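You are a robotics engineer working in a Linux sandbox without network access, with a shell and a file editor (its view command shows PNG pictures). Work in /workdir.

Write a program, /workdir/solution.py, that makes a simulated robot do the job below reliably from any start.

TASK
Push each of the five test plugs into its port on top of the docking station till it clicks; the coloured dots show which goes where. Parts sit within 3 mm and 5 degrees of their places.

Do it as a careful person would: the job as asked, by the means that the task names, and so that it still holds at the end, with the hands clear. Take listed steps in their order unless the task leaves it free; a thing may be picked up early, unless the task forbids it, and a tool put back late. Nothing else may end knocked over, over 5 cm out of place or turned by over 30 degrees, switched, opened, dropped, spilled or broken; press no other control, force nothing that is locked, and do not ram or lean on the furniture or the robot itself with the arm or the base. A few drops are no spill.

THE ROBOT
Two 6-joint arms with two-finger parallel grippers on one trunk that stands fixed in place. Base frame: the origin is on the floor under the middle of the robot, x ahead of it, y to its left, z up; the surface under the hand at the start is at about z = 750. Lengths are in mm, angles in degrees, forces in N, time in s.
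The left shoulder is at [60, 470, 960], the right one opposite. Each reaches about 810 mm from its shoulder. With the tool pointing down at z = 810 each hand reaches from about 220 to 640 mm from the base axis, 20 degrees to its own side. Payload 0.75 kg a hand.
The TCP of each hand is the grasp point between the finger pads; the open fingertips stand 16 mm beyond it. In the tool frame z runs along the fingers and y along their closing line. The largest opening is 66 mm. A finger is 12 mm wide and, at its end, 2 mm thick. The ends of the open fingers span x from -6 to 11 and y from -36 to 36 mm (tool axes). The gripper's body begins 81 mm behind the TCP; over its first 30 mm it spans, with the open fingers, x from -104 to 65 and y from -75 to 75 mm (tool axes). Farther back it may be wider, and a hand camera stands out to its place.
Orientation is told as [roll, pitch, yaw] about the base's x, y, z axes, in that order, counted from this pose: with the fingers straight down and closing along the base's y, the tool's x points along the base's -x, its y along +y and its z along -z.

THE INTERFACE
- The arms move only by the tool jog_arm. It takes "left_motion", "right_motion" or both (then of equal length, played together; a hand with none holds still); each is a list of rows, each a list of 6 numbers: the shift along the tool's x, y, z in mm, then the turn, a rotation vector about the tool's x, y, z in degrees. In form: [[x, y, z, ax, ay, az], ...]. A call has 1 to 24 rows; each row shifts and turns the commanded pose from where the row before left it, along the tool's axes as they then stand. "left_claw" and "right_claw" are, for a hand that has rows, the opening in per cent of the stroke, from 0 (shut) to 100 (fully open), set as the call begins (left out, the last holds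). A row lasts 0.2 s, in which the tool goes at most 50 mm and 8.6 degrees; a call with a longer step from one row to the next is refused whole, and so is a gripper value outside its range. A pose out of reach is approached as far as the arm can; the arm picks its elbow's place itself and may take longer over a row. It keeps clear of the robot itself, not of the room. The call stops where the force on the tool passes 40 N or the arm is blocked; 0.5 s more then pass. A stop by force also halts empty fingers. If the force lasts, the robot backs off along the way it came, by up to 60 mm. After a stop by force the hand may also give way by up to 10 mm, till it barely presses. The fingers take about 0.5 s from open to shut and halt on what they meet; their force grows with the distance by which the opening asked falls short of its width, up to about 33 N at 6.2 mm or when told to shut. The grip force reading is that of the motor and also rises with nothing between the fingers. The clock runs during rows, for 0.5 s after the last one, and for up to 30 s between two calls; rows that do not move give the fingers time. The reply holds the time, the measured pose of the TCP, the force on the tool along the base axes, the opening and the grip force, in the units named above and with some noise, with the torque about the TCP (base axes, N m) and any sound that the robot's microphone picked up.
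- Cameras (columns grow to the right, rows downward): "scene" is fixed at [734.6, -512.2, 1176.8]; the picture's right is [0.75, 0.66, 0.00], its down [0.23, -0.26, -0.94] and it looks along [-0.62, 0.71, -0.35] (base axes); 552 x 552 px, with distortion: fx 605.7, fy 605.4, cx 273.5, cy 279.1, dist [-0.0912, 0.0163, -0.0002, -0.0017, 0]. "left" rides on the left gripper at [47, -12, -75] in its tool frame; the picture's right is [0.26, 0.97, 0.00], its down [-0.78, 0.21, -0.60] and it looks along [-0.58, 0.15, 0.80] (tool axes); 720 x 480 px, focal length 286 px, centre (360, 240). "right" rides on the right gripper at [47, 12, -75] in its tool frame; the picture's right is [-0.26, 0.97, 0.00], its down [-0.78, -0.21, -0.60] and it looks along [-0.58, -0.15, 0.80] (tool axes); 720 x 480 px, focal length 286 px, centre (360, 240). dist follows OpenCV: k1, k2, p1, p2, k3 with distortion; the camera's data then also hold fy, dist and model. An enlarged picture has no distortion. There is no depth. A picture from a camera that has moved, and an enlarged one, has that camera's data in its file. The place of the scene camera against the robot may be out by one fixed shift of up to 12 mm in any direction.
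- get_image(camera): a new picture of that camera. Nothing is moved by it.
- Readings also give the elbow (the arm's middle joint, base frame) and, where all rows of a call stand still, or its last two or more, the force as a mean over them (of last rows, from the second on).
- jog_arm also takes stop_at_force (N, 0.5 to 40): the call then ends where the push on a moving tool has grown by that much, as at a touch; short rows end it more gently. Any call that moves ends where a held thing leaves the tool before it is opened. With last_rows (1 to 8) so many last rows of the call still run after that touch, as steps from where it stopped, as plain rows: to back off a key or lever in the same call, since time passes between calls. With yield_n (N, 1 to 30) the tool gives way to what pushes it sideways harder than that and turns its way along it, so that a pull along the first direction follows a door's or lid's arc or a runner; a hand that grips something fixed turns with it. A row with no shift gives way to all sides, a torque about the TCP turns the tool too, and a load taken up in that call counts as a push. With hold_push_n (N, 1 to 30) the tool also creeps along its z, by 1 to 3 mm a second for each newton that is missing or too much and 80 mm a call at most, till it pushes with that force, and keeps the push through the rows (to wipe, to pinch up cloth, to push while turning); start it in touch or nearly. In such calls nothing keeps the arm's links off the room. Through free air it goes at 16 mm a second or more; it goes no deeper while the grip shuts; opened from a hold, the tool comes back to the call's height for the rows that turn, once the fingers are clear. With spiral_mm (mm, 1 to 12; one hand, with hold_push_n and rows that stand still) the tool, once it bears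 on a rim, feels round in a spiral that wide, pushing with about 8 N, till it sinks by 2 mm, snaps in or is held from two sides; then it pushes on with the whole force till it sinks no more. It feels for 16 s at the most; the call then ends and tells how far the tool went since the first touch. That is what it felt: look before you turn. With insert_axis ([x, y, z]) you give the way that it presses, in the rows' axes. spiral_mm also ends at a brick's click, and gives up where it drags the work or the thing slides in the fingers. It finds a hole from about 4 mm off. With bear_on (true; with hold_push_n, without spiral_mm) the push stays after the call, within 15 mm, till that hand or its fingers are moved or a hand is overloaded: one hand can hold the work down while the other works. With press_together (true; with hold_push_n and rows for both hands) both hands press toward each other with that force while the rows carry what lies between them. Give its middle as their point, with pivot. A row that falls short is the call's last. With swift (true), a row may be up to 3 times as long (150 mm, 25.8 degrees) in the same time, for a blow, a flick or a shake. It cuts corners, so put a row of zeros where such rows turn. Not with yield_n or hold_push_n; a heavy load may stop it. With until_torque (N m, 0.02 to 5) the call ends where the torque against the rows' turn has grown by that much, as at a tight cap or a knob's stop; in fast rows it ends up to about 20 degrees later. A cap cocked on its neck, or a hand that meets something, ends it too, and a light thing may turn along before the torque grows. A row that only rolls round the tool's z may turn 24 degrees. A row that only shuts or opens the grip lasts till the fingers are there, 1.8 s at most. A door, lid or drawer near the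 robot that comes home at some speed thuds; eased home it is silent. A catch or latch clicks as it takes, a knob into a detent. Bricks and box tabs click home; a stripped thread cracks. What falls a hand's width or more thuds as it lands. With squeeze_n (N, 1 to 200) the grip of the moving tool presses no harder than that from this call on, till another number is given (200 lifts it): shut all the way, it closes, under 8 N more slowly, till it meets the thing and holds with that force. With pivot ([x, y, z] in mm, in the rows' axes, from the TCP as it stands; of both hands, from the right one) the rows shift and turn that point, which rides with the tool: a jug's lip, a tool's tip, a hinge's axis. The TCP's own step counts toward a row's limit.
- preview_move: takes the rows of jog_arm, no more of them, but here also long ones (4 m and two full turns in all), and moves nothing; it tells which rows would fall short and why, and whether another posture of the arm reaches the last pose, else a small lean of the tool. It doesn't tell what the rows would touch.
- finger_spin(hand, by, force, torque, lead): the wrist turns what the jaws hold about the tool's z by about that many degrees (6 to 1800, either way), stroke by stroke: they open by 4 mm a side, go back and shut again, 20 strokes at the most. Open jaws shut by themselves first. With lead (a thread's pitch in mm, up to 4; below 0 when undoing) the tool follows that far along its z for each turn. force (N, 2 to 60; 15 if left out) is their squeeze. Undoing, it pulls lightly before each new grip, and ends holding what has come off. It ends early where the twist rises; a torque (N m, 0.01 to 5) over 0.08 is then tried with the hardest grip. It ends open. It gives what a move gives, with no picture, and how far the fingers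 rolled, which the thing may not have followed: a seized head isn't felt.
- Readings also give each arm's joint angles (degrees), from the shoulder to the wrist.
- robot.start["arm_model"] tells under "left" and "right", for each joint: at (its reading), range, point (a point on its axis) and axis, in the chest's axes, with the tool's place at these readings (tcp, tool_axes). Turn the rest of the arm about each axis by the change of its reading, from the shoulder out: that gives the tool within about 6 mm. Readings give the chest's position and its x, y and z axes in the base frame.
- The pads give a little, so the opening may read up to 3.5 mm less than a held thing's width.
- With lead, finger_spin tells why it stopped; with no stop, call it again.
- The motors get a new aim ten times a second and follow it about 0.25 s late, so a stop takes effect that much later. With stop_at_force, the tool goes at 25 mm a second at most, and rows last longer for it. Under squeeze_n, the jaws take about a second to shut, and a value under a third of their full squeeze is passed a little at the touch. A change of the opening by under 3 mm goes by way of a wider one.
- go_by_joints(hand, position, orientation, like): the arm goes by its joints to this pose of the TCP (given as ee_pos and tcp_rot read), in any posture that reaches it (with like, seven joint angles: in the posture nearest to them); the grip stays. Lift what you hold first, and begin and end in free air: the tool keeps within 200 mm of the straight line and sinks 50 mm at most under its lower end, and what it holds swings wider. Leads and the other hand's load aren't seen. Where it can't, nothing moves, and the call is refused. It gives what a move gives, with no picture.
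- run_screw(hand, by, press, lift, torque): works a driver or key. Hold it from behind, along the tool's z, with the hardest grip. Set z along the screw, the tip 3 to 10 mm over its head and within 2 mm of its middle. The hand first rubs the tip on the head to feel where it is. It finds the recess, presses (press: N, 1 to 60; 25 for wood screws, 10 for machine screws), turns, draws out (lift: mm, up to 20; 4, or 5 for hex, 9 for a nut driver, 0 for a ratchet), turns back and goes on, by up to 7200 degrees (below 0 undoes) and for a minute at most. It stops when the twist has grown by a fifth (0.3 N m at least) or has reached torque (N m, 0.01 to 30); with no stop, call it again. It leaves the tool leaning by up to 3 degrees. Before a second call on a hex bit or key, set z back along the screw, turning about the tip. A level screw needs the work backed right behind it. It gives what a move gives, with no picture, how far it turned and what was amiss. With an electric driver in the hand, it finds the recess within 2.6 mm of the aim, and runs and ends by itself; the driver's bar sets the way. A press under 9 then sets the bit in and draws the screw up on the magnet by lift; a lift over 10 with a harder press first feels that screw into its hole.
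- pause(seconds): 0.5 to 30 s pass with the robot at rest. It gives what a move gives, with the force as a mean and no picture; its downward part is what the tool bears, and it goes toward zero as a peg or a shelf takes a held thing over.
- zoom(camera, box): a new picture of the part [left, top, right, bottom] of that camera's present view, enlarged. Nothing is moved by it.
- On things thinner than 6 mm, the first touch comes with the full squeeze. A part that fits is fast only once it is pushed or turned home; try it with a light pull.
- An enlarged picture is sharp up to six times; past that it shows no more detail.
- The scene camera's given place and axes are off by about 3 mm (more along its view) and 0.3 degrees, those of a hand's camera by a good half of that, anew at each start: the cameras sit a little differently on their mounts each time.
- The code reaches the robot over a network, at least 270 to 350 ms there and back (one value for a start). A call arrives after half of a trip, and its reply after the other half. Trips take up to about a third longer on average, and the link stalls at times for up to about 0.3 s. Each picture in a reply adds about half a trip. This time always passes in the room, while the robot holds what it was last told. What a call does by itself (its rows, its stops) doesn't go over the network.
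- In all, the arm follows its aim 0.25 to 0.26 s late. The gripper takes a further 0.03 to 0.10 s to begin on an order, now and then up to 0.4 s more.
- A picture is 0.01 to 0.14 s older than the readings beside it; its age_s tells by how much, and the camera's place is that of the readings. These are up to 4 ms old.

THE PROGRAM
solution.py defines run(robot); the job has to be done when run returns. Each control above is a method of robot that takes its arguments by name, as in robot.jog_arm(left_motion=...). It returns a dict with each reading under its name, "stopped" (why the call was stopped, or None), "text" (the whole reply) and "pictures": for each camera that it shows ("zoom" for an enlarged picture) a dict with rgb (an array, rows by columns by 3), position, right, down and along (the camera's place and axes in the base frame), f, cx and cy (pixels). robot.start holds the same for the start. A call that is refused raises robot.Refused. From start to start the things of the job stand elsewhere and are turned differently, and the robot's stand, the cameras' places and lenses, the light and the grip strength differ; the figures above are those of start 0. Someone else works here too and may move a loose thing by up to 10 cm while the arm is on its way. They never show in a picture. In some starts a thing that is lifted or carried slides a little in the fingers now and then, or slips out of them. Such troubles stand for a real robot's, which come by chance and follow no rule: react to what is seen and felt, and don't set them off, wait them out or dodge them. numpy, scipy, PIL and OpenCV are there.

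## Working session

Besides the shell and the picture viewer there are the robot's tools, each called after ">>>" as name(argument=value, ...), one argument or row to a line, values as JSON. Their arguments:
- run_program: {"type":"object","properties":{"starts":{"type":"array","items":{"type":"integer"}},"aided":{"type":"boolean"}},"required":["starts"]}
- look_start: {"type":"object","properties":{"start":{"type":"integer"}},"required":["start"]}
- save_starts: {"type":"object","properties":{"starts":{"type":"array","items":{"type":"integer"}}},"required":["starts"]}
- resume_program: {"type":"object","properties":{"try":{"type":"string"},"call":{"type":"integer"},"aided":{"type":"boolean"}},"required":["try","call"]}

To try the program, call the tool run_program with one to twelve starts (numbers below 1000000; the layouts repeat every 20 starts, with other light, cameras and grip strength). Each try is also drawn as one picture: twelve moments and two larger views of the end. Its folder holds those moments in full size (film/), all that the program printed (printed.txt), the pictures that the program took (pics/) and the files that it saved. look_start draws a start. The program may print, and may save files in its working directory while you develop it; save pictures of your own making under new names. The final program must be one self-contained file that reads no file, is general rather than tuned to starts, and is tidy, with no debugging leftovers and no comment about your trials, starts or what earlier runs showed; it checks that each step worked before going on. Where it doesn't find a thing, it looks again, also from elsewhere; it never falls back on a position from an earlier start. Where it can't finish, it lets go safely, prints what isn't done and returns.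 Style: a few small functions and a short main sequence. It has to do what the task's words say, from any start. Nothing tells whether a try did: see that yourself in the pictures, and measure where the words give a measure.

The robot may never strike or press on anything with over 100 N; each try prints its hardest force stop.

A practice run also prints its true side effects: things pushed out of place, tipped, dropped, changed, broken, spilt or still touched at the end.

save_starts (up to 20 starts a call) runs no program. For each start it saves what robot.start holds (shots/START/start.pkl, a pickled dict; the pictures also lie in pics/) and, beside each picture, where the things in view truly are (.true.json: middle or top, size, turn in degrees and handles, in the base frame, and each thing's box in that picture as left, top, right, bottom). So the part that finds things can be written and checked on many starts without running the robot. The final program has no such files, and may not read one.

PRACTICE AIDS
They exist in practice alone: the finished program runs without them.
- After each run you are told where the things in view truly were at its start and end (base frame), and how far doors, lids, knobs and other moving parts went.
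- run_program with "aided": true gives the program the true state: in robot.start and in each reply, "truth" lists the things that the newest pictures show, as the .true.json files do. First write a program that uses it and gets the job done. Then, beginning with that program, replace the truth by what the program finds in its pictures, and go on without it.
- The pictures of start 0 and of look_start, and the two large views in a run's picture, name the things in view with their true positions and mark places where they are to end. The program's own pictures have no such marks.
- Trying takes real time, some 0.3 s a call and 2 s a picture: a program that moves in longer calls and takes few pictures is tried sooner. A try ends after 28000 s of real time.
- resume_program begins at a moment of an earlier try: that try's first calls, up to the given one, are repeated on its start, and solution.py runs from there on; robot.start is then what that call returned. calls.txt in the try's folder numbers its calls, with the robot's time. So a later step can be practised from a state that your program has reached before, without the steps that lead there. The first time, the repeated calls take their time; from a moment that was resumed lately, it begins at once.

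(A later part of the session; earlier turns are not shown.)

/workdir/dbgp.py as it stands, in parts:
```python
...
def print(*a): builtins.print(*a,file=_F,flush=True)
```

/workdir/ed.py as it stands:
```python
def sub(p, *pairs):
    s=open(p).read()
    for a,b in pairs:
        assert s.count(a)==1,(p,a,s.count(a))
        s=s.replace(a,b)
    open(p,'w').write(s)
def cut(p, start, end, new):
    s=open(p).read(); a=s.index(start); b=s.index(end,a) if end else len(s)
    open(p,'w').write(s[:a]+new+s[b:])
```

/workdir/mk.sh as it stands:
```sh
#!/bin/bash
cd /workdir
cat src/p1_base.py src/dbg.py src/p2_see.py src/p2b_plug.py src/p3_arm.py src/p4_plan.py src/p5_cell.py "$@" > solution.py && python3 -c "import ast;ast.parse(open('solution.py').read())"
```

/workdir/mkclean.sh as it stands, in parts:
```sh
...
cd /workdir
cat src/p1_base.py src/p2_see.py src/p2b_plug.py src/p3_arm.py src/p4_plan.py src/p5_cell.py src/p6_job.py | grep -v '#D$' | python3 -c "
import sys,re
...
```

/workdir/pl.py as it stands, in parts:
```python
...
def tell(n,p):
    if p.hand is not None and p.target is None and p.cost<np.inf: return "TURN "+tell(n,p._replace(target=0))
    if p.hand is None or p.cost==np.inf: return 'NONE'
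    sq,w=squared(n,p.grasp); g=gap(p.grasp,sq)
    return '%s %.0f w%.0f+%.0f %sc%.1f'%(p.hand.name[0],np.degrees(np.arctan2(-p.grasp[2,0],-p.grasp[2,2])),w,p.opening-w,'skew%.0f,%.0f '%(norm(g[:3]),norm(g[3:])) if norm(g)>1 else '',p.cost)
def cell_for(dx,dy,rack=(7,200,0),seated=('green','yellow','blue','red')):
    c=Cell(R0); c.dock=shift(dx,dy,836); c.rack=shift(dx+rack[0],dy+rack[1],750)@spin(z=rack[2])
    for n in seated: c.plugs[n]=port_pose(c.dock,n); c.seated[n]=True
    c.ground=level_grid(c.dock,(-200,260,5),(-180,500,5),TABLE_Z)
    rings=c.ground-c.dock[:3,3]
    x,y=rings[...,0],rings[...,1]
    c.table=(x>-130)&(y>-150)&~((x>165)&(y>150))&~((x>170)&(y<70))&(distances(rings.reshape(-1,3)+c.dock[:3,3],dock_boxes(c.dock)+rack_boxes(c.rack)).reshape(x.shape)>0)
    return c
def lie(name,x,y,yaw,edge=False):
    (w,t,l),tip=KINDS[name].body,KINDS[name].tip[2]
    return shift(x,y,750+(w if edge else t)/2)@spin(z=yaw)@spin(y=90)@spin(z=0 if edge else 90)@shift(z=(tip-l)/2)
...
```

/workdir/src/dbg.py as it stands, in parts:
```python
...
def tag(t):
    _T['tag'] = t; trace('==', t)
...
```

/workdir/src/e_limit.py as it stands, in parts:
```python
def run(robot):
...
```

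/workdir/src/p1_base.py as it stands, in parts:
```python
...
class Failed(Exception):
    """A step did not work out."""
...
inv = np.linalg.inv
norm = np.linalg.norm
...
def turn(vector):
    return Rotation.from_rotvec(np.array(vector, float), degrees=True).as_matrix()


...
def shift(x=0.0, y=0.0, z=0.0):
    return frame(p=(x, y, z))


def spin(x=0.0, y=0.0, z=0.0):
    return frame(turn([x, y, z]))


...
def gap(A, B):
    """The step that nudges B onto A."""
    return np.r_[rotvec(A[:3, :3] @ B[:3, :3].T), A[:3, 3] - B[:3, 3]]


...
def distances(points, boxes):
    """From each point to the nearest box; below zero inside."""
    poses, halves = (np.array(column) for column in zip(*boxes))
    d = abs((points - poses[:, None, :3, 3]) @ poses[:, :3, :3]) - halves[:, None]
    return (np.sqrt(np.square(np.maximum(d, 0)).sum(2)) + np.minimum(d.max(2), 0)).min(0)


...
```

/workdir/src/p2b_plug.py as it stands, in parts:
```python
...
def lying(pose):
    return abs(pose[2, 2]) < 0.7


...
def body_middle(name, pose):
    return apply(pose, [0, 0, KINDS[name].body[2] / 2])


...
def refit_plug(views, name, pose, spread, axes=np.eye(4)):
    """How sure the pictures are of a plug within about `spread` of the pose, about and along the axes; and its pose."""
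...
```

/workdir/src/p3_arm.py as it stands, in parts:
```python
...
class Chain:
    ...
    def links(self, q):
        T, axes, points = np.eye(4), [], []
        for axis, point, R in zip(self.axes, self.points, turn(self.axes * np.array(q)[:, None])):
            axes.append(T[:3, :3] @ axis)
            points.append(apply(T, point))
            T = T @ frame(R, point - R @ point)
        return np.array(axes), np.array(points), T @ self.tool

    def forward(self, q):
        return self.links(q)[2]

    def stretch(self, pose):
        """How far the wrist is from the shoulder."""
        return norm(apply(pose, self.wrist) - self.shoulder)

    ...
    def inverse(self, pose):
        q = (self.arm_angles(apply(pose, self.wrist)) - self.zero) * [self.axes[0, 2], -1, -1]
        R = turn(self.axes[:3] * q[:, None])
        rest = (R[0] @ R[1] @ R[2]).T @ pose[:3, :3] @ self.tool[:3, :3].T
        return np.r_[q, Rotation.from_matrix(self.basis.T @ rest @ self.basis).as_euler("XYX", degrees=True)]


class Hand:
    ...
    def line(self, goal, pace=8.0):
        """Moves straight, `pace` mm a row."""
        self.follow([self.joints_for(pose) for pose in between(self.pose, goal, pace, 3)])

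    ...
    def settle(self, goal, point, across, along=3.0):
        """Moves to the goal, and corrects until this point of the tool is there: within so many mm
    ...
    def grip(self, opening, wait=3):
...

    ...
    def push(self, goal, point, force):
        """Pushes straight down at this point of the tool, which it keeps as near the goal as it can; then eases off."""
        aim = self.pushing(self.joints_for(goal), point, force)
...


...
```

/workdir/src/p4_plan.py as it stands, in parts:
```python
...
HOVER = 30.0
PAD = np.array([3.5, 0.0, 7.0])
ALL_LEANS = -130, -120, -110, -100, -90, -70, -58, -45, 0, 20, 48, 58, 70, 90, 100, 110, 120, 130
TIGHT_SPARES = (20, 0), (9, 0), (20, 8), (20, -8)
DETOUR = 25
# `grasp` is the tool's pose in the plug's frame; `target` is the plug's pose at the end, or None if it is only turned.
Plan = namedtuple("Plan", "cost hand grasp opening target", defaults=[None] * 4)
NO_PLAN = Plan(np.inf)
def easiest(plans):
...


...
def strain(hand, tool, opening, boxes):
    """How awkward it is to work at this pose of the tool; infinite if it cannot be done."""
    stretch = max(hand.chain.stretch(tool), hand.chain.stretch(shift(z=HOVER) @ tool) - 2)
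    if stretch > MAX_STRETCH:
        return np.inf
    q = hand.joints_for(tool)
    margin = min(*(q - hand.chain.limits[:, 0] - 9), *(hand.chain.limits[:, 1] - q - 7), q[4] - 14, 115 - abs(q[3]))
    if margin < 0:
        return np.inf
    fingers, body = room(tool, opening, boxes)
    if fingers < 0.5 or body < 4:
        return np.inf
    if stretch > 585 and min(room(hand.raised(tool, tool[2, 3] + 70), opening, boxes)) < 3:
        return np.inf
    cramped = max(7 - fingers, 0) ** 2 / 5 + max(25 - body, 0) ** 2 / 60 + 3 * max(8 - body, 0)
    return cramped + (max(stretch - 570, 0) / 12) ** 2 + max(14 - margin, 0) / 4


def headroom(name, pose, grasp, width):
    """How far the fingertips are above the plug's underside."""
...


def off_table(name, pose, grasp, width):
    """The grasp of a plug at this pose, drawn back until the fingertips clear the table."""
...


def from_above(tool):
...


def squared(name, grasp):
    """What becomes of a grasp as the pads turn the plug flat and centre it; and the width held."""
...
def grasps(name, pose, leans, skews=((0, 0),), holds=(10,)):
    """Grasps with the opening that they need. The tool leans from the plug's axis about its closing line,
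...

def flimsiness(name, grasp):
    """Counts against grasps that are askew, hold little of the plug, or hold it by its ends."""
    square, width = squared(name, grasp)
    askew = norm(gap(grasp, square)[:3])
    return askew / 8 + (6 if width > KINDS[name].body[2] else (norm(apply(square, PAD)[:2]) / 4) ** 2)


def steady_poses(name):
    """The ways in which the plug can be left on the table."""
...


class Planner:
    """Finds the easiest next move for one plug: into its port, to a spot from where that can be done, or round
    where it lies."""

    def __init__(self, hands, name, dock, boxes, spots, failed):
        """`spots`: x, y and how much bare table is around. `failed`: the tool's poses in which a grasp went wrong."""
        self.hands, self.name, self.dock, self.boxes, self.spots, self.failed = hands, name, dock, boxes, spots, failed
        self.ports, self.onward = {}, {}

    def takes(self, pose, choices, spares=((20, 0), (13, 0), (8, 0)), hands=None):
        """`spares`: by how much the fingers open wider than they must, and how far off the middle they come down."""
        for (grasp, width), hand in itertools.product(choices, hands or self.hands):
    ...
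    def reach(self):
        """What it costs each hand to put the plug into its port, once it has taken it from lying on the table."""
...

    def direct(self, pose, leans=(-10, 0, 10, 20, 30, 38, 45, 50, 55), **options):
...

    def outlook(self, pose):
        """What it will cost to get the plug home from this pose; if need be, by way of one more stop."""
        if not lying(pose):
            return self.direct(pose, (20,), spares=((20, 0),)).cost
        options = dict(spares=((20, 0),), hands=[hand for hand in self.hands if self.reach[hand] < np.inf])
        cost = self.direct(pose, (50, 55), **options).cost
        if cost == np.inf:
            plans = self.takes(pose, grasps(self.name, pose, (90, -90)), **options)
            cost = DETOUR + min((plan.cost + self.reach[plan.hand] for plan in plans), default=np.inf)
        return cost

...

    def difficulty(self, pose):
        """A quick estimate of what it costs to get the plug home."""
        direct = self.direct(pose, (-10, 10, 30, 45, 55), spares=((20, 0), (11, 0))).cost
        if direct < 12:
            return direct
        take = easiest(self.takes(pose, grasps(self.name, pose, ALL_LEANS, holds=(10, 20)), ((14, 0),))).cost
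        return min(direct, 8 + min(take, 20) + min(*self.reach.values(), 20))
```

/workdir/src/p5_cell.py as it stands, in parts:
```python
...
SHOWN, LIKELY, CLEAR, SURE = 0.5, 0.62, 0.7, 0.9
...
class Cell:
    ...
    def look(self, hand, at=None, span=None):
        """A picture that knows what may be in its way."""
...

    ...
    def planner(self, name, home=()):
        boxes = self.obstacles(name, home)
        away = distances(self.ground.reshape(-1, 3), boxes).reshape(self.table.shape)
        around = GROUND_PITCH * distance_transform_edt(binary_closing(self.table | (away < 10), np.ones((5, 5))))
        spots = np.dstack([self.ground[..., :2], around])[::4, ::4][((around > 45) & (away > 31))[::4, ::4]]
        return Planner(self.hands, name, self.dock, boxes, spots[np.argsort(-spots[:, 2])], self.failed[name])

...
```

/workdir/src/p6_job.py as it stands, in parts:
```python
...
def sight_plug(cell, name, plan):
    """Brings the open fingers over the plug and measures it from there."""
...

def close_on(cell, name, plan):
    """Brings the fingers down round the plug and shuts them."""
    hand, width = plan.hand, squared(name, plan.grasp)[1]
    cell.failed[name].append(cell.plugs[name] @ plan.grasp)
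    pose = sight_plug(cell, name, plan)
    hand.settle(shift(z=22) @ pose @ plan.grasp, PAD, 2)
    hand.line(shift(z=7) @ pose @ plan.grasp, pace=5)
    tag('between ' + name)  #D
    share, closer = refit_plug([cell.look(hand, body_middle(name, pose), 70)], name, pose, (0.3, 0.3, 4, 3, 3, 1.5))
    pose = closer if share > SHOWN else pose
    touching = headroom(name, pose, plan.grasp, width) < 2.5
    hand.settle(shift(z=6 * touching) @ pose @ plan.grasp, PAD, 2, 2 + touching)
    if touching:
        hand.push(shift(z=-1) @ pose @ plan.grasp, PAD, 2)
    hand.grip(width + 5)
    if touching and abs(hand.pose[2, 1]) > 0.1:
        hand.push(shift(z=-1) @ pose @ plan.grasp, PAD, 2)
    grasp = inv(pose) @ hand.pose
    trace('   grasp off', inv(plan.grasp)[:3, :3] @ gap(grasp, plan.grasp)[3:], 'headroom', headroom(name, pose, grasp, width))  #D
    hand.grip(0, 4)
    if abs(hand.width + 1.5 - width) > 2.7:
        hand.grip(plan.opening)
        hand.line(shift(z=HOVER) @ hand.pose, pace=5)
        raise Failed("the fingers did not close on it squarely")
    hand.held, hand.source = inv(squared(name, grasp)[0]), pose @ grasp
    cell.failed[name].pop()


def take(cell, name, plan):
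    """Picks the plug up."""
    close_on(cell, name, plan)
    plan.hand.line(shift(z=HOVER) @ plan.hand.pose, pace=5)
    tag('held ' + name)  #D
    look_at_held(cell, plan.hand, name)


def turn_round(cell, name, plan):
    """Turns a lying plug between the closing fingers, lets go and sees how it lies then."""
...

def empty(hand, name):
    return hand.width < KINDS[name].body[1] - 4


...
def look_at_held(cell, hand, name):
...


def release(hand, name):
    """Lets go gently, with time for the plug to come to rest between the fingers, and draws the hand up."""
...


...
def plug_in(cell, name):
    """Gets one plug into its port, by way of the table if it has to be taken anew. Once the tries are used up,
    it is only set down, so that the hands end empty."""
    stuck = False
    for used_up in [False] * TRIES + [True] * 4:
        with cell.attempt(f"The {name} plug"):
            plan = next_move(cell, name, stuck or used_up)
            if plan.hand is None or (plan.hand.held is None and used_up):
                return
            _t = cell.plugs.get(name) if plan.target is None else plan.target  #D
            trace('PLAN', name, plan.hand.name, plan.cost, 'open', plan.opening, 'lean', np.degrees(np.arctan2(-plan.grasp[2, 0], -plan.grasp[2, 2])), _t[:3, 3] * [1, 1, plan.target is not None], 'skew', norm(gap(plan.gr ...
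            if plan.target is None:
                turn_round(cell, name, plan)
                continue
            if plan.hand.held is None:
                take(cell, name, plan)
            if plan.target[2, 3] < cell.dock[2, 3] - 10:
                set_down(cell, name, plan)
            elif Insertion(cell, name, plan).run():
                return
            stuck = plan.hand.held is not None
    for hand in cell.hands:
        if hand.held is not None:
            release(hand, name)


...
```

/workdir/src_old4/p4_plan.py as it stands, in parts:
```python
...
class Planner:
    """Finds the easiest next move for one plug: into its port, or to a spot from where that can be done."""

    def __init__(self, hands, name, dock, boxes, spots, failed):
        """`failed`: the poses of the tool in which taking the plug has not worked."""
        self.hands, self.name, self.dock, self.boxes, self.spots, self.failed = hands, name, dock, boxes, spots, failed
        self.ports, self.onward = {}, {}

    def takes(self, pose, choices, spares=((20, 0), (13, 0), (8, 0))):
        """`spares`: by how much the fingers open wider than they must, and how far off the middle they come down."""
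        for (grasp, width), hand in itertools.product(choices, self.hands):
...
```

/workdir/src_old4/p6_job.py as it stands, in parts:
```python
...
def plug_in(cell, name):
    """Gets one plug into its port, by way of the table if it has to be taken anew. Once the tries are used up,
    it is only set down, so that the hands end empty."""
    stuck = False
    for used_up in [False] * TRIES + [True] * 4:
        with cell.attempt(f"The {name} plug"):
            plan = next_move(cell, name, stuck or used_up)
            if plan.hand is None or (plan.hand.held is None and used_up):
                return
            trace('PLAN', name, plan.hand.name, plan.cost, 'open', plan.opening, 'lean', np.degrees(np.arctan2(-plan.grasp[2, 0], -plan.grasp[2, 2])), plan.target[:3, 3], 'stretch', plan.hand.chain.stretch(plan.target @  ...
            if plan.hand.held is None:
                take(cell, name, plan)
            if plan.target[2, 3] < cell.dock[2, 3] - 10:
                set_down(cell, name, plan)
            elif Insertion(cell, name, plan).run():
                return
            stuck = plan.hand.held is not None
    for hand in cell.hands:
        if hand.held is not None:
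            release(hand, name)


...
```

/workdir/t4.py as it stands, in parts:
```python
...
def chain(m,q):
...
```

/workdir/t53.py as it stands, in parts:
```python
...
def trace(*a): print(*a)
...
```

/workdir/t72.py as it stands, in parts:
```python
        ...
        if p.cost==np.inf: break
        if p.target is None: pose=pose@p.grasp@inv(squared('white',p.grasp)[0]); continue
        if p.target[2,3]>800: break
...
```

```bash
cd /workdir && python3 - <<'EOF'
from ed import sub,cut
P='src/p4_plan.py'; J='src/p6_job.py'
sub(P,(", or None if it is only turned.\n",".\n"),
('''    margin = min(*(q - hand.chain.limits[:, 0] - 9), *(hand.chain.limits[:, 1] - q - 7), q[4] - 14, 115 - abs(q[3]))
    if margin < 0:
''','''    margin = min(*(q - hand.chain.limits[:, 0] - 5), *(hand.chain.limits[:, 1] - q - 3), q[4] - 12, 119 - abs(q[3]))
    if margin < 0:
'''),
("max(14 - margin, 0) / 4\n","max(18 - margin, 0) / 4 + 2 * max(4 - margin, 0)\n"),
('''    """Finds the easiest next move for one plug: into its port, to a spot from where that can be done, or round
    where it lies."""
''','''    """Finds the easiest next move for one plug: into its port, or to a spot from where that can be done."""
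'''),
("TIGHT_SPARES = (20, 0), (9, 0), (20, 8), (20, -8)\n","ALL_SKEWS = (90, 0), *itertools.product((0, 25, -25, 50, -50), (0, 12, -12, 22, -22))\nALL_SPARES = (20, 0), (9, 0), (20, 8), (20, -8)\n"),
("        self.ports, self.onward = {}, {}\n","        self.ports, self.choices, self.onward = {}, {}, {}\n"))
cut(P,"    def outlook(self, pose):","    def difficulty",'''    def outlook(self, place, i):
        """What it will cost to get the plug home from its i-th steady pose at this place; if need be, by way of
        one more stop."""
        rest = self.rests[i]
        if i not in self.choices:
            leans = ((50, 55), (90, -90)) if lying(rest) else ((20,), ())
            self.choices[i] = [list(grasps(self.name, rest, some)) for some in leans]
        hands = [hand for hand in self.hands if self.reach[hand] < np.inf or not lying(rest)]
        slanted, upright = (self.takes(place @ rest, choices, ((20, 0),), hands) for choices in self.choices[i])
        cost = easiest(map(self.into_port, slanted)).cost
        return cost if cost < np.inf else DETOUR + easiest(upright).cost

    def aside(self, plan, best=NO_PLAN):
        """The plan completed with where to set the plug down, unless `best` is as good."""
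        square, width = squared(self.name, plan.grasp)
        for i, rest in enumerate(self.rests):
            held = off_table(self.name, rest, square, width)
            grasp = plan.grasp @ inv(square) @ held
            base = plan.cost + flimsiness(self.name, grasp) + 3
            yaws = range(0, 360, 15 if lying(rest) else 45) if from_above(rest @ held) else ()
            for (x, y, around), yaw in itertools.product(self.spots, yaws):
                key, cost = (i, x, y, yaw), base + max(110 - around, 0) / 20
                if cost + self.onward.get(key, 3 * lying(rest)) < best.cost - 0.5:
                    place = shift(x, y) @ spin(z=yaw)
                    cost += strain(plan.hand, place @ rest @ held, width + 14, self.boxes)
                    if cost < best.cost and key not in self.onward:
                        self.onward[key] = self.outlook(place, i)
                    if cost + self.onward.get(key, 0) < best.cost:
                        best = plan._replace(cost=cost + self.onward[key], grasp=grasp, target=place @ rest)
        return best

    def relay(self, pose):
        """The easiest way to put the plug where it can be taken better."""
        best = NO_PLAN
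        plain = self.takes(pose, grasps(self.name, pose, ALL_LEANS))
        tricky = self.takes(pose, grasps(self.name, pose, ALL_LEANS, ALL_SKEWS, (11, 18)), ALL_SPARES)
        for plans in (plain, tricky) if lying(pose) else (plain,):
            for plan in sorted(plans, key=lambda plan: plan.cost + flimsiness(self.name, plan.grasp))[:12]:
                best = self.aside(plan, best)
            if best.cost < 20:
                break
        return best

    def plan(self, pose):
        plan = self.direct(pose)
        return plan if plan.cost < 12 else easiest([plan, self.relay(pose)])

''')
sub(P,("        self.ports, self.choices, self.onward = {}, {}, {}\n","        self.rests, self.ports, self.choices, self.onward = steady_poses(name), {}, {}, {}\n"),
('''def flimsiness(name, grasp):
    """Counts against grasps that are askew, hold little of the plug, or hold it by its ends."""
    square, width = squared(name, grasp)
    askew = norm(gap(grasp, square)[:3])
    return askew / 8 + (''','''def askew(name, grasp):
    """How far the closing fingers will turn the plug."""
    return norm(gap(grasp, squared(name, grasp)[0])[:3])


def flimsiness(name, grasp):
    """Counts against grasps that are askew, hold little of the plug, or hold it by its ends."""
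    square, width = squared(name, grasp)
    return askew(name, grasp) / 8 + ('''))
sub('src/p1_base.py',('''    return Rotation.from_rotvec(np.array(vector, float), degrees=True).as_matrix()
''','''    return cv2.Rodrigues(np.radians(vector))[0]
'''))
sub('src/p3_arm.py',("turn(self.axes * np.array(q)[:, None])","map(turn, self.axes * np.array(q)[:, None])"),
('''        R = turn(self.axes[:3] * q[:, None])
        rest = (R[0] @ R[1] @ R[2]).T @ pose[:3, :3] @ self.tool[:3, :3].T
        return np.r_[q, Rotation.from_matrix(self.basis.T @ rest @ self.basis).as_euler("XYX", degrees=True)]
''','''        a, b, c = map(turn, self.axes[:3] * q[:, None])
        R = (a @ b @ c @ self.basis).T @ pose[:3, :3] @ self.tool[:3, :3].T @ self.basis
        wrist = np.arctan2([R[1, 0], np.hypot(R[0, 1], R[0, 2]), R[0, 1]], [-R[2, 0], R[0, 0], R[0, 2]])
        return np.concatenate([q, np.degrees(wrist)])
'''))
sub('src/p5_cell.py',("[::4, ::4][((around > 45) & (away > 31))[::4, ::4]]","[::5, ::5][((around > 45) & (away > 31))[::5, ::5]]"))
cut(J,"def close_on(","def empty(",'''def reach_down(cell, name, plan):
    """Brings the fingers down round the plug and nearly shuts them; returns the plug's pose. If one finger is
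    higher than the other, the hand has to follow them down to the table as they close."""
    hand, width = plan.hand, squared(name, plan.grasp)[1]
    pose = sight_plug(cell, name, plan)
    hand.settle(shift(z=22) @ pose @ plan.grasp, PAD, 2)
    hand.line(shift(z=7) @ pose @ plan.grasp, pace=5)
    tag('between ' + name)  #D
    share, closer = refit_plug([cell.look(hand, body_middle(name, pose), 70)], name, pose, (0.3, 0.3, 4, 3, 3, 1.5))
    pose = closer if share > SHOWN else pose
    tool, touching = pose @ plan.grasp, headroom(name, pose, plan.grasp, plan.opening) < 2.5
    hand.settle(shift(z=6 * touching + abs(tool[2, 1]) * (plan.opening - width) / 2) @ tool, PAD, 2, 2 + touching)
    for opening in np.linspace(plan.opening, width + 5, 4)[1:] if abs(tool[2, 1]) > 0.1 else [width + 5]:
        if touching:
            hand.push(shift(z=-1) @ tool, PAD, 2)
        hand.grip(opening)
    if touching and abs(tool[2, 1]) > 0.1:
        hand.push(shift(z=-1) @ tool, PAD, 2)
    return pose


def take(cell, name, plan):
    """Picks the plug up. One that the fingers had to turn far is let go again, to be taken squarely."""
    hand, width = plan.hand, squared(name, plan.grasp)[1]
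    cell.failed[name].append(cell.plugs[name] @ plan.grasp)
    pose = reach_down(cell, name, plan)
    grasp = inv(pose) @ hand.pose
    trace('   grasp off', inv(plan.grasp)[:3, :3] @ gap(grasp, plan.grasp)[3:], 'headroom', headroom(name, pose, grasp, width))  #D
    hand.grip(0, 4)
    if abs(hand.width + 1.5 - width) > 2.7:
        hand.grip(plan.opening)
        hand.line(shift(z=HOVER) @ hand.pose, pace=5)
        raise Failed("the fingers did not close on it squarely")
    hand.held, hand.source = inv(squared(name, grasp)[0]), pose @ grasp
    cell.failed[name].pop()
    if askew(name, plan.grasp) > 35:
        cell.plugs[name] = pose @ plan.grasp @ inv(squared(name, plan.grasp)[0])
        release(hand, name)
    else:
        hand.line(shift(z=HOVER) @ hand.pose, pace=5)
        tag('held ' + name)  #D
        look_at_held(cell, hand, name)


''')
sub(J,('''            _t = cell.plugs.get(name) if plan.target is None else plan.target  #D
''',''),("_t[:3, 3] * [1, 1, plan.target is not None]","plan.target[:3, 3]"),("stretch(_t @","stretch(plan.target @"),
('''            if plan.target is None:
                turn_round(cell, name, plan)
                continue
''',''),
('''                take(cell, name, plan)
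''','''                take(cell, name, plan)
            if plan.hand.held is None:
                continue
'''))
EOF
grep -n "turn(" src/p*.py | cut -c1-170
sed -i "s/if p.target is None: pose=/if askew('white',p.grasp)>35: pose=/" t72.py
python3 - <<'EOF'
import numpy as np,os
A={};B={}
os.environ['SRC']='src_old4'; exec(open('/workdir/pl.py').read(),A)
os.environ['SRC']='src'; exec(open('/workdir/pl.py').read(),B)
a,b=A['Cell'](A['R0']),B['Cell'](B['R0']); rng=np.random.default_rng(0); e=0
for h,g in zip(a.hands,b.hands):
  for _ in range(300):
    q=rng.uniform([-60,-20,30,-120,5,-170],[80,69,140,120,120,170]); T=h.chain.forward(q)
    e=max(e,abs(T-g.chain.forward(q)).max(),abs(h.chain.inverse(T)-g.chain.inverse(T)).max())
print('max difference',e)
EOF
export OMP_NUM_THREADS=1; (timeout 500 python3 t72.py 0 > o1.txt 2>&1 & timeout 500 python3 t72.py 1 > o2.txt 2>&1; wait); cat o1.txt o2.txt
```

```text
src/p1_base.py:52:def turn(vector):
src/p1_base.py:71:    return frame(turn([x, y, z]))
src/p1_base.py:80:    return frame(turn(step[:3]) @ T[:3, :3], T[:3, 3] + step[3:])
src/p4_plan.py:87:    R = turn(np.degrees(np.arccos(min(line @ normal, 1))) * unit(np.cross(line, normal))) @ grasp[:3, :3]
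max difference 2.0676793610618915e-12
[460,-95,105,52,7,-10,205,2] 86 r 110 w11+23 skew0,4 c57.5 [ 95. -85.] -> r 100 w11+22 skew0,2 c23.6 [125. -73.] -> r 50 w11+20 c6.6 25s
[360,-145,121,236,160,48,183,2] 88 l 70 w11+20 c12.0 [-23. 302.] -> r 55 w11+20 c6.8 9s
[460, -95, 121, 74, 221, 20, 198, -3] 81 r -58 w11+23 skew0,4 c25.8 [-43. 120.] -> r 50 w11+20 c6.1 5s
[410, -95, 61, 128, 0, 17, 214, 2] 81 l -90 w11+23 skew0,3 c24.2 [-75. 277.] -> r 50 w11+20 c13.7 74s
[360, -95, 120, 152, 171, 39, 208, -8] 80 l -110 w42+20 c22.6 [ 18. 345.] -> l 55 w11+20 c12.1 59s
[460, -95, 187, 8, 312, 0, 179, 1] 88 r 48 w42+20 skew0,8 c55.3 [107. -78.] -> r 90 w11+20 c22.1 [100. -73.] -> r 50 w11+20 c7.7 27s
[460, -95, 119, 278, 58, -13, 204, 0] 86 l 90 w11+22 skew0,1 c29.6 [-69.  92.] -> l -70 w11+20 c12.4 [-43. 122.] -> r 50 w11+20 c4.6 20s
[460, -95, 170, 73, 272, 41, 180, -7] 83 r -45 w11+38 skew50,2 c31.3 -> r -45 w11+20 c24.3 [-43. 122.] -> r 50 w11+20 c4.6 11s
[460, -95, 63, 106, 183, 5, 183, 1] 88 l 90 w11+23 skew0,5 c27.3 [-43. 122.] -> r 50 w11+20 c4.6 11s
[410, -95, -76, 364, 310, -10, 222, 10] 83 l 90 w11+22 skew0,1 c19.4 [-45. 150.] -> r 55 w11+20 c9.4 35s
[460,-95,102,67,11,-10,205,2] 86 r 110 w11+32 skew25,4 c60.3 [ 95. -85.] -> r 100 w11+22 skew0,2 c23.6 [125. -73.] -> r 50 w11+20 c6.6 22s
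[410, -95, -35, 163, 132, 23, 226, 5] 81 l -90 w11+23 skew0,3 c19.1 [-45. 150.] -> r 55 w11+20 c9.4 36s
[410, -95, 108, 319, 212, 22, 230, 7] 81 l 90 w11+22 skew0,1 c19.4 [-45. 150.] -> r 55 w11+20 c9.4 38s
[460, -95, 69, 156, 343, 33, 225, -5] 82 l -120 w11+38 skew50,6 c24.3 -> l -130 w11+20 c19.2 [-70. 175.] -> r 55 w11+20 c6.6 22s
[460, -145, 158, 163, 273, 22, 186, -4] 85 l 130 w11+39 skew50,6 c46.1 -> l 130 w11+20 c31.0 [-45. 275.] -> r 50 w11+20 c7.0 15s
[360, -95, 46, 119, 319, 36, 211, -6] 81 l -70 w42+20 c22.7 [ -7. 347.] -> l 55 w11+20 c11.9 39s
[410, -95, 2, 322, 169, 4, 226, -5] 81 l -120 w11+20 c17.6 [-19. 174.] -> r 50 w11+20 c7.7 23s
[460, -45, 86, 6, 64, -2, 198, -2] 81 r 120 w11+32 skew25,3 c87.8 [-82. 118.] -> l -120 w11+20 c14.0 [ 22. 339.] -> l 55 w11+20 c9.2 20s
[460, -95, 164, 95, 116, 13, 198, -8] 83 NONE 6s
```

```bash
cd /workdir && sed -i 's/(away > 31)/(away > 28)/' src/p5_cell.py && cat > t75.py <<'EOF'
exec(open('pl.py').read())
import cProfile,pstats
dx,dy,x,y,yaw,*rack=[410, -95, 61, 128, 0, 17, 214, 2]
c=cell_for(dx,dy,rack); pose=lie('white',dx+x,dy+y,yaw); c.plugs['white']=pose
P=c.planner('white')
cProfile.run('p=P.plan(pose)','v/prof'); print(tell('white',p),len(P.onward))
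pstats.Stats('v/prof').sort_stats('cumtime').print_stats(22)
EOF
OMP_NUM_THREADS=1 python3 t75.py | cut -c1-130 | grep -v '^$'
```

```text
l -90 w11+23 skew0,3 c24.2 1468
Tue Dec 22 04:15:01 2026    v/prof
         3616965 function calls (3567192 primitive calls) in 29.294 seconds
   Ordered by: cumulative time
   List reduced from 152 to 22 due to restriction <22>
   ncalls  tottime  percall  cumtime  percall filename:lineno(function)
        1    0.000    0.000   29.294   29.294 {built-in method builtins.exec}
        1    0.000    0.000   29.294   29.294 <string>:1(<module>)
        1    0.000    0.000   29.294   29.294 <string>:1184(plan)
        1    0.000    0.000   29.278   29.278 <string>:1172(relay)
    31613    0.471    0.000   24.608    0.001 <string>:1026(strain)
       12    0.414    0.034   21.518    1.793 <string>:1153(aside)
     7244    0.387    0.000   20.610    0.003 <string>:1110(takes)
     9666    0.147    0.000   19.262    0.002 <string>:1000(room)
    19332    5.554    0.000   18.075    0.001 <string>:105(distances)
     1468    0.025    0.000   13.481    0.009 <string>:1141(outlook)
37329/15516    0.070    0.000   13.455    0.001 {built-in method builtins.min}
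20695/4753    0.023    0.000   13.411    0.003 <string>:996(easiest)
    89014   11.986    0.000   11.986    0.000 {method 'reduce' of 'numpy.ufunc' objects}
    19332    0.038    0.000    8.501    0.000 {method 'max' of 'numpy.ndarray' objects}
12620/602    0.010    0.000    7.761    0.013 {built-in method builtins.sorted}
    11456    0.040    0.000    3.377    0.000 <string>:796(joints_for)
    11456    0.745    0.000    3.337    0.000 <string>:759(inverse)
    19332    0.047    0.000    3.319    0.000 {method 'sum' of 'numpy.ndarray' objects}
    63507    0.242    0.000    3.010    0.000 <string>:52(turn)
    63507    2.768    0.000    2.768    0.000 {Rodrigues}
```

```bash
cd /workdir && python3 - <<'EOF'
from ed import sub
sub('src/p1_base.py',('''    d = abs((points - poses[:, None, :3, 3]) @ poses[:, :3, :3]) - halves[:, None]
    return (np.sqrt(np.square(np.maximum(d, 0)).sum(2)) + np.minimum(d.max(2), 0)).min(0)
''','''    d = abs(poses[:, :3, :3].transpose(0, 2, 1) @ (points.T - poses[:, :3, 3:])) - halves[..., None]
    return (np.sqrt(np.square(np.maximum(d, 0)).sum(1)) + np.minimum(d.max(1), 0)).min(0)
'''))
EOF
OMP_NUM_THREADS=1 python3 t75.py | cut -c1-130 | grep -v '^$' | head -16
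export OMP_NUM_THREADS=1; (timeout 500 python3 t72.py 0 > o1.txt 2>&1 & timeout 500 python3 t72.py 1 > o2.txt 2>&1; wait); cat o1.txt o2.txt
```

```text
l -90 w11+23 skew0,3 c24.2 1468
Tue Dec 22 04:15:23 2026    v/prof
         3636297 function calls (3586524 primitive calls) in 14.366 seconds
   Ordered by: cumulative time
   List reduced from 152 to 22 due to restriction <22>
   ncalls  tottime  percall  cumtime  percall filename:lineno(function)
        1    0.000    0.000   14.366   14.366 {built-in method builtins.exec}
        1    0.000    0.000   14.366   14.366 <string>:1(<module>)
        1    0.000    0.000   14.366   14.366 <string>:1184(plan)
        1    0.000    0.000   14.344   14.344 <string>:1172(relay)
     7244    0.266    0.000   10.223    0.001 <string>:1110(takes)
    31613    0.346    0.000    9.390    0.000 <string>:1026(strain)
       12    0.339    0.028    8.674    0.723 <string>:1153(aside)
12620/602    0.014    0.000    5.671    0.009 {built-in method builtins.sorted}
     9666    0.088    0.000    5.254    0.001 <string>:1000(room)
37329/15516    0.049    0.000    4.845    0.000 {built-in method builtins.min}
[460,-95,105,52,7,-10,205,2] 100 r 110 w11+31 skew25,2 c35.9 [-75. -73.] -> r 50 w11+20 c8.1 8s
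[360,-145,121,236,160,48,183,2] 102 l 70 w11+20 c12.0 [-23. 302.] -> r 55 w11+20 c6.8 5s
[460, -95, 121, 74, 221, 20, 198, -3] 96 r -58 w11+23 skew0,4 c24.6 [-70. -10.] -> r 55 w11+20 c5.2 5s
[410, -95, 61, 128, 0, 17, 214, 2] 98 l -90 w11+23 skew0,3 c24.2 [-75. 277.] -> r 50 w11+20 c13.7 28s
[360, -95, 120, 152, 171, 39, 208, -8] 97 l -110 w42+20 c22.8 [ 18. 293.] -> l 55 w11+20 c12.3 29s
[460, -95, 187, 8, 312, 0, 179, 1] 102 r 50 w42+20 c30.5 [-73. -73.] -> r 50 w11+20 c4.7 11s
[460, -95, 119, 278, 58, -13, 204, 0] 100 l 90 w11+22 skew0,1 c29.6 [-69.  92.] -> l -70 w11+20 c12.4 [-43. 122.] -> r 50 w11+20 c4.6 14s
[460, -95, 170, 73, 272, 41, 180, -7] 99 r -45 w11+38 skew50,2 c31.3 -> r -45 w11+20 c24.3 [-43. 122.] -> r 50 w11+20 c4.6 6s
[460, -95, 63, 106, 183, 5, 183, 1] 102 l 90 w11+23 skew0,5 c27.3 [-43. 122.] -> r 50 w11+20 c4.6 5s
[410, -95, -76, 364, 310, -10, 222, 10] 98 l 90 w11+22 skew0,1 c19.4 [-45. 150.] -> r 55 w11+20 c9.4 17s
[460,-95,102,67,11,-10,205,2] 100 r 110 w11+31 skew25,5 c47.1 [-75. -73.] -> r 50 w11+20 c8.1 6s
[410, -95, -35, 163, 132, 23, 226, 5] 96 l 70 w11+22 skew0,1 c17.8 [-72. -11.] -> r 50 w11+20 c6.3 17s
[410, -95, 108, 319, 212, 22, 230, 7] 97 l -58 w11+20 c17.1 [-72. -36.] -> r 50 w11+20 c5.2 11s
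[460, -95, 69, 156, 343, 33, 225, -5] 97 l -120 w11+38 skew50,6 c24.3 -> l -130 w11+20 c19.2 [-70. 175.] -> r 55 w11+20 c6.6 14s
[460, -145, 158, 163, 273, 22, 186, -4] 100 l 130 w11+39 skew50,6 c46.1 -> l 130 w11+20 c31.0 [-45. 275.] -> r 50 w11+20 c7.0 7s
[360, -95, 46, 119, 319, 36, 211, -6] 97 l -70 w42+20 c22.7 [ -7. 347.] -> l 55 w11+20 c11.9 22s
[410, -95, 2, 322, 169, 4, 226, -5] 96 l -120 w11+20 c17.6 [-19. 174.] -> r 50 w11+20 c7.7 11s
[460, -45, 86, 6, 64, -2, 198, -2] 97 r 120 w11+32 skew25,3 c60.6 [-75. -73.] -> r 50 w11+20 c8.1 5s
[460, -95, 164, 95, 116, 13, 198, -8] 98 NONE 4s
```

```bash
cd /workdir && ./mk.sh src/p6_job.py
```

```text
(no output)
```

>>> run_program(
  starts=[2036,1552,1310,56],
  aided=true,
)

```text
start 2036: the program ran to its end; ended at 973 s after 449 calls; force stops 0; side effects: none; picture: runs/031_start2036/film.png
truly, at the start (base frame, mm): red usb test plug middle [490.0, 112.0, 784.0], turned 2.0 degrees; yellow video test plug middle [557.0, 41.0, 768.0], turned -72.0 degrees; green network test plug middle [564.0, 210.0, 771.0], turned 161.0 degrees; blue charging test plug middle [410.0, 109.0, 783.0], turned 2.0 degrees; white audio test plug middle [565.0, -43.0, 755.0], turned 97.0 degrees; docking station middle [460.0, -95.0, 797.0], turned -90.0 degrees; test plug rack middle [450.0, 111.0, 761.0], turned 2.0 degrees; kitchen scale tare button middle [684.0, -190.0, 769.0], slid to -0.0 (shut 0.0, open 2.0)
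truly, at the end (base frame, mm): red usb test plug middle [460.0, -7.0, 849.0], turned -90.0 degrees; yellow video test plug middle [460.0, -50.0, 846.0], turned -90.0 degrees; green network test plug middle [460.0, -95.0, 845.0], turned 92.0 degrees; blue charging test plug middle [460.0, -139.0, 847.0], turned 90.0 degrees; white audio test plug middle [460.0, -183.0, 843.0], turned 81.0 degrees; test plug rack middle [449.0, 111.0, 761.0], turned 3.0 degrees; docking station middle [460.0, -95.0, 797.0], turned -90.0 degrees
truly, parts that move: kitchen scale tare button slides from 0 (shut) to 2 (open) mm: -0 at the start, -0 to -0 on the way, -0 at the end; fume fan rotor turns from 0 (shut) to 360 (open) degrees: -0 at the start, -0 to -0 on the way, -0 at the end; fume fan switch slides from 0 (shut) to 12 (open) mm: 0 at the start, 0 to 0 on the way, 0 at the end
All five plugs clicked home.

start 1552: the program ran to its end; ended at 1084 s after 487 calls; force stops 0; side effects: none; picture: runs/031_start1552/film.png
truly, at the start (base frame, mm): red usb test plug middle [479.0, 27.0, 784.0], turned 6.0 degrees; yellow video test plug middle [330.0, 55.0, 760.0], turned 3.0 degrees; green network test plug middle [476.0, 108.0, 771.0], turned 30.0 degrees; blue charging test plug middle [399.0, 19.0, 783.0], turned 6.0 degrees; white audio test plug middle [284.0, -129.0, 755.0], turned 116.0 degrees; test plug rack middle [439.0, 23.0, 761.0], turned 6.0 degrees; docking station middle [410.0, -195.0, 797.0], turned -90.0 degrees; microfibre cloth middle [663.0, 38.0, 753.0]
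truly, at the end (base frame, mm): red usb test plug middle [410.0, -112.0, 849.0], turned 90.0 degrees; yellow video test plug middle [410.0, -155.0, 846.0], turned 90.0 degrees; green network test plug middle [410.0, -199.0, 845.0], turned -90.0 degrees; blue charging test plug middle [410.0, -243.0, 847.0], turned 89.0 degrees; white audio test plug middle [409.0, -287.0, 843.0], turned -145.0 degrees; docking station middle [410.0, -199.0, 797.0], turned -90.0 degrees; kitchen scale tare button middle [634.0, -290.0, 769.0], slid to -0.0 (shut 0.0, open 2.0); laptop bottom cover middle [660.0, 343.0, 752.0], turned -95.0 degrees
truly, parts that move: kitchen scale tare button slides from 0 (shut) to 2 (open) mm: -0 at the start, -0 to -0 on the way, -0 at the end; cables drawer slides from 0 (shut) to 380 (open) mm: 0 at the start, 0 to 0 on the way, 0 at the end; drives drawer slides from 0 (shut) to 380 (open) mm: 0 at the start, 0 to 0 on the way, 0 at the end; fume fan switch slides from 0 (shut) to 12 (open) mm: 0 at the start, 0 to 0 on the way, 0 at the end; fume fan rotor turns from 0 (shut) to 360 (open) degrees: -0 at the start, -0 to -0 on the way, -0 at the end
The white plug: the fingers did not close on it squarely.
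The white plug: it did not show where it had been.
All five plugs clicked home.

start 1310: the program ran to its end; ended at 819 s after 366 calls; force stops 0; side effects: none; picture: runs/031_start1310/film.png
truly, at the start (base frame, mm): red usb test plug middle [448.0, 39.0, 784.0], turned 2.0 degrees; yellow video test plug middle [434.0, 101.0, 768.0], turned -118.0 degrees; green network test plug middle [302.0, -37.0, 771.0], turned 155.0 degrees; blue charging test plug middle [368.0, 36.0, 783.0], turned 2.0 degrees; white audio test plug middle [481.0, 91.0, 755.0], turned 26.0 degrees; docking station middle [360.0, -145.0, 797.0], turned -90.0 degrees; test plug rack middle [408.0, 38.0, 761.0], turned 2.0 degrees; microfibre cloth middle [613.0, 88.0, 753.0]; kitchen scale tare button middle [584.0, -240.0, 769.0], slid to -0.0 (shut 0.0, open 2.0)
truly, at the end (base frame, mm): red usb test plug middle [360.0, -56.0, 849.0], turned -91.0 degrees; yellow video test plug middle [360.0, -99.0, 846.0], turned -90.0 degrees; green network test plug middle [360.0, -144.0, 845.0], turned 90.0 degrees; blue charging test plug middle [360.0, -188.0, 847.0], turned -90.0 degrees; white audio test plug middle [360.0, -232.0, 843.0], turned 45.0 degrees; docking station middle [360.0, -144.0, 797.0], turned -90.0 degrees; laptop bottom cover middle [610.0, 393.0, 752.0], turned -95.0 degrees; kitchen scale tare button middle [584.0, -240.0, 769.0], slid to -0.0 (shut 0.0, open 2.0)
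truly, parts that move: kitchen scale tare button slides from 0 (shut) to 2 (open) mm: -0 at the start, -0 to -0 on the way, -0 at the end; fume fan switch slides from 0 (shut) to 12 (open) mm: 0 at the start, 0 to 0 on the way, 0 at the end; fume fan rotor turns from 0 (shut) to 360 (open) degrees: -0 at the start, -0 to -0 on the way, -0 at the end
All five plugs clicked home.

start 56: the program ran to its end; ended at 1025 s after 438 calls; force stops 0; side effects: none; picture: runs/031_start56/film.png
truly, at the start (base frame, mm): red usb test plug middle [490.0, 112.0, 784.0], turned 2.0 degrees; yellow video test plug middle [557.0, 41.0, 768.0], turned -72.0 degrees; green network test plug middle [564.0, 210.0, 771.0], turned 161.0 degrees; blue charging test plug middle [410.0, 109.0, 783.0], turned 2.0 degrees; white audio test plug middle [565.0, -43.0, 755.0], turned 97.0 degrees; docking station middle [460.0, -95.0, 797.0], turned -90.0 degrees; test plug rack middle [450.0, 110.0, 761.0], turned 2.0 degrees; microfibre cloth middle [713.0, 138.0, 753.0]; kitchen scale tare button middle [684.0, -190.0, 769.0], slid to -0.0 (shut 0.0, open 2.0)
truly, at the end (base frame, mm): red usb test plug middle [461.0, -7.0, 849.0], turned -90.0 degrees; yellow video test plug middle [460.0, -52.0, 846.0], turned -91.0 degrees; green network test plug middle [460.0, -96.0, 845.0], turned 91.0 degrees; blue charging test plug middle [460.0, -140.0, 847.0], turned 90.0 degrees; white audio test plug middle [459.0, -184.0, 843.0], turned 85.0 degrees; docking station middle [460.0, -96.0, 797.0], turned -90.0 degrees; test plug rack middle [450.0, 109.0, 761.0], turned 3.0 degrees
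truly, parts that move: kitchen scale tare button slides from 0 (shut) to 2 (open) mm: -0 at the start, -0 to -0 on the way, -0 at the end; fume fan rotor turns from 0 (shut) to 360 (open) degrees: -0 at the start, -0 to -0 on the way, -0 at the end; fume fan switch slides from 0 (shut) to 12 (open) mm: 0 at the start, 0 to 0 on the way, 0 at the end; cables drawer slides from 0 (shut) to 380 (open) mm: 0 at the start, 0 to 0 on the way, 0 at the end; drives drawer slides from 0 (shut) to 380 (open) mm: 0 at the start, 0 to 0 on the way, 0 at the end
The blue plug: it did not show where it had been.
All five plugs clicked home.
```

```bash
cd /workdir; ls; wc -l src/*.py; cat mk.sh mkclean.sh s.sh
```

```text
arm0.py
dbg.txt
dbgp.py
dev.py
e1.py
e2.py
e3.py
e4.py
e5.py
ed.py
fits10.pkl
fits20.pkl
good_022.py
kin.py
ld.py
lib0.py
lv.py
mk.sh
mkclean.sh
mont.py
none0.txt
o1.txt
o2.txt
pics
pl.py
runs
s.sh
shots
show_truth.py
sight21.pkl
sm.py
solution.py
src
src_old1
src_old2
src_old3
src_old4
start0
t1.py
t10.py
t11.py
t12.py
t13.py
t14.py
t15.py
t16.py
t17.py
t18.py
t19.py
t2.py
t20.py
t21.py
t22.py
t23.py
t24.py
t25.py
t26.py
t27.py
t3.py
t30.py
t31.py
t32.py
t33.py
t34.py
t35.py
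t36.py
t4.py
t40.py
t41.py
t42.py
t5.py
t50.py
t51.py
t52.py
t53.py
t54.py
t55.py
t56.py
t57.py
t58.py
t59.py
t6.py
t60.py
t61.py
t62.py
t63.py
t64.py
t7.py
t70.py
t71.py
t72.py
t73.py
t74.py
t75.py
t8.py
v
vis.py
    25 src/dbg.py
    40 src/e_fric.py
    19 src/e_limit.py
    14 src/e_line.py
    32 src/e_press.py
    11 src/e_resume.py
    17 src/e_slip.py
    37 src/e_square.py
    46 src/e_tilt.py
   126 src/p1_base.py
   238 src/p2_see.py
   301 src/p2b_plug.py
   329 src/p3_arm.py
   215 src/p4_plan.py
   228 src/p5_cell.py
   389 src/p6_job.py
  2067 total
#!/bin/bash
cd /workdir
cat src/p1_base.py src/dbg.py src/p2_see.py src/p2b_plug.py src/p3_arm.py src/p4_plan.py src/p5_cell.py "$@" > solution.py && python3 -c "import ast;ast.parse(open('solution.py').read())"
#!/bin/bash
cd /workdir
cat src/p1_base.py src/p2_see.py src/p2b_plug.py src/p3_arm.py src/p4_plan.py src/p5_cell.py src/p6_job.py | grep -v '#D$' | python3 -c "
import sys,re
s=sys.stdin.read(); s=re.sub(r'\n{4,}','\n\n\n',s); open('${1:-solution.py}','w').write(s)"
python3 -c "import ast;ast.parse(open('${1:-solution.py}').read())"
#!/bin/bash
cd /workdir; python3 sm.py "$@" | sed -E 's/ port[0-9]+\(v[0-9]+ [012]\)//g; s/ (las|hig|dow):0\.[7-9][0-9]( |$)/ /g; s/ (las|hig):0\.[7-9][0-9]( |$)/ /g; s/ <-?[0-9],-?[0-9],8[56][0-9] t[0-3]>//g; s/ !err\[-?[0-2],-?[0-2],-?[7-9]\]//g; s/ [bgrwy]:0\.[7-9][0-9]\/2\(v[0-9]+ t[012] z-?[01]\) <-?[01],-?[01],84[0-9] t[012]>/ ok/g; s/ FELT -T \[[-0-9,]*\] pre1?:0\.[6-9][0-9] <-?[01],-?[01],84[0-9] t[012]>/ IN/g'
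```

```bash
cd /workdir; ./s.sh 031_start1552 | cut -c1-220 | head -150
```

```text
##### 031_start1552 All five plugs clicked home.
fing84 fing80 far white(v14 0.69) far white(v15 0.46) far white(v16 0.35) far white(v17 0.36) far white(v18 0.47) cost 3.01 6 
108.4 GREEN l c4 lean20 z763 str538: near(v22 1.18) d2°1mm hel:0.64(v24 1°0mm) dow:0.68 
172.6 GREEN r c0 lean20 z836 str404: near(v26 1.27) d1°2mm IN 
318.0 YELLOW l c9 lean90 z760 str499: near(v40 1.47) d0°2mm dow:0.69 
389.4 YELLOW l c5 lean55 z836 str568: near(v44 1.58) d0°2mm IN 
502.3 BLUE r c1 lean30 z836 str379: near(v56 1.23) d1°2mm port132(v63 4) IN 
632.6 WHITE r c9 lean-90 z756 str509: near(v70 0.92) d1°1mm bet:0.10(v71 4°4mm) off[-2,0,0] **FAILED The white plug the fingers did not close on it squarely** 
671.0 WHITE r c9 lean90 z756 str506: near(v72 -0.02) **FAILED The white plug it did not show where it had been** 
704.9 WHITE r c14 lean100 z756 str520: near(v75 1.17) d0°2mm 
764.8 WHITE r c4 lean50 z836 str274: near(v79 1.14) d0°1mm off[1,2,-2] FELT -F [1,1,-11] pre:0.78(v92 7°2mm) <0,2,848 t6> PUSH14 T [0,-1,-15] pre:0.73 <-1,0,843 t0> 
922.1 RED r c4 lean30 z836 str443: near(v95 1.14) d0°7mm bet:0.75(v96 4°6mm) IN 
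1049.4 INSPECT ok ok ok ok ok !err[3,-3,-6] END 1083.6
```

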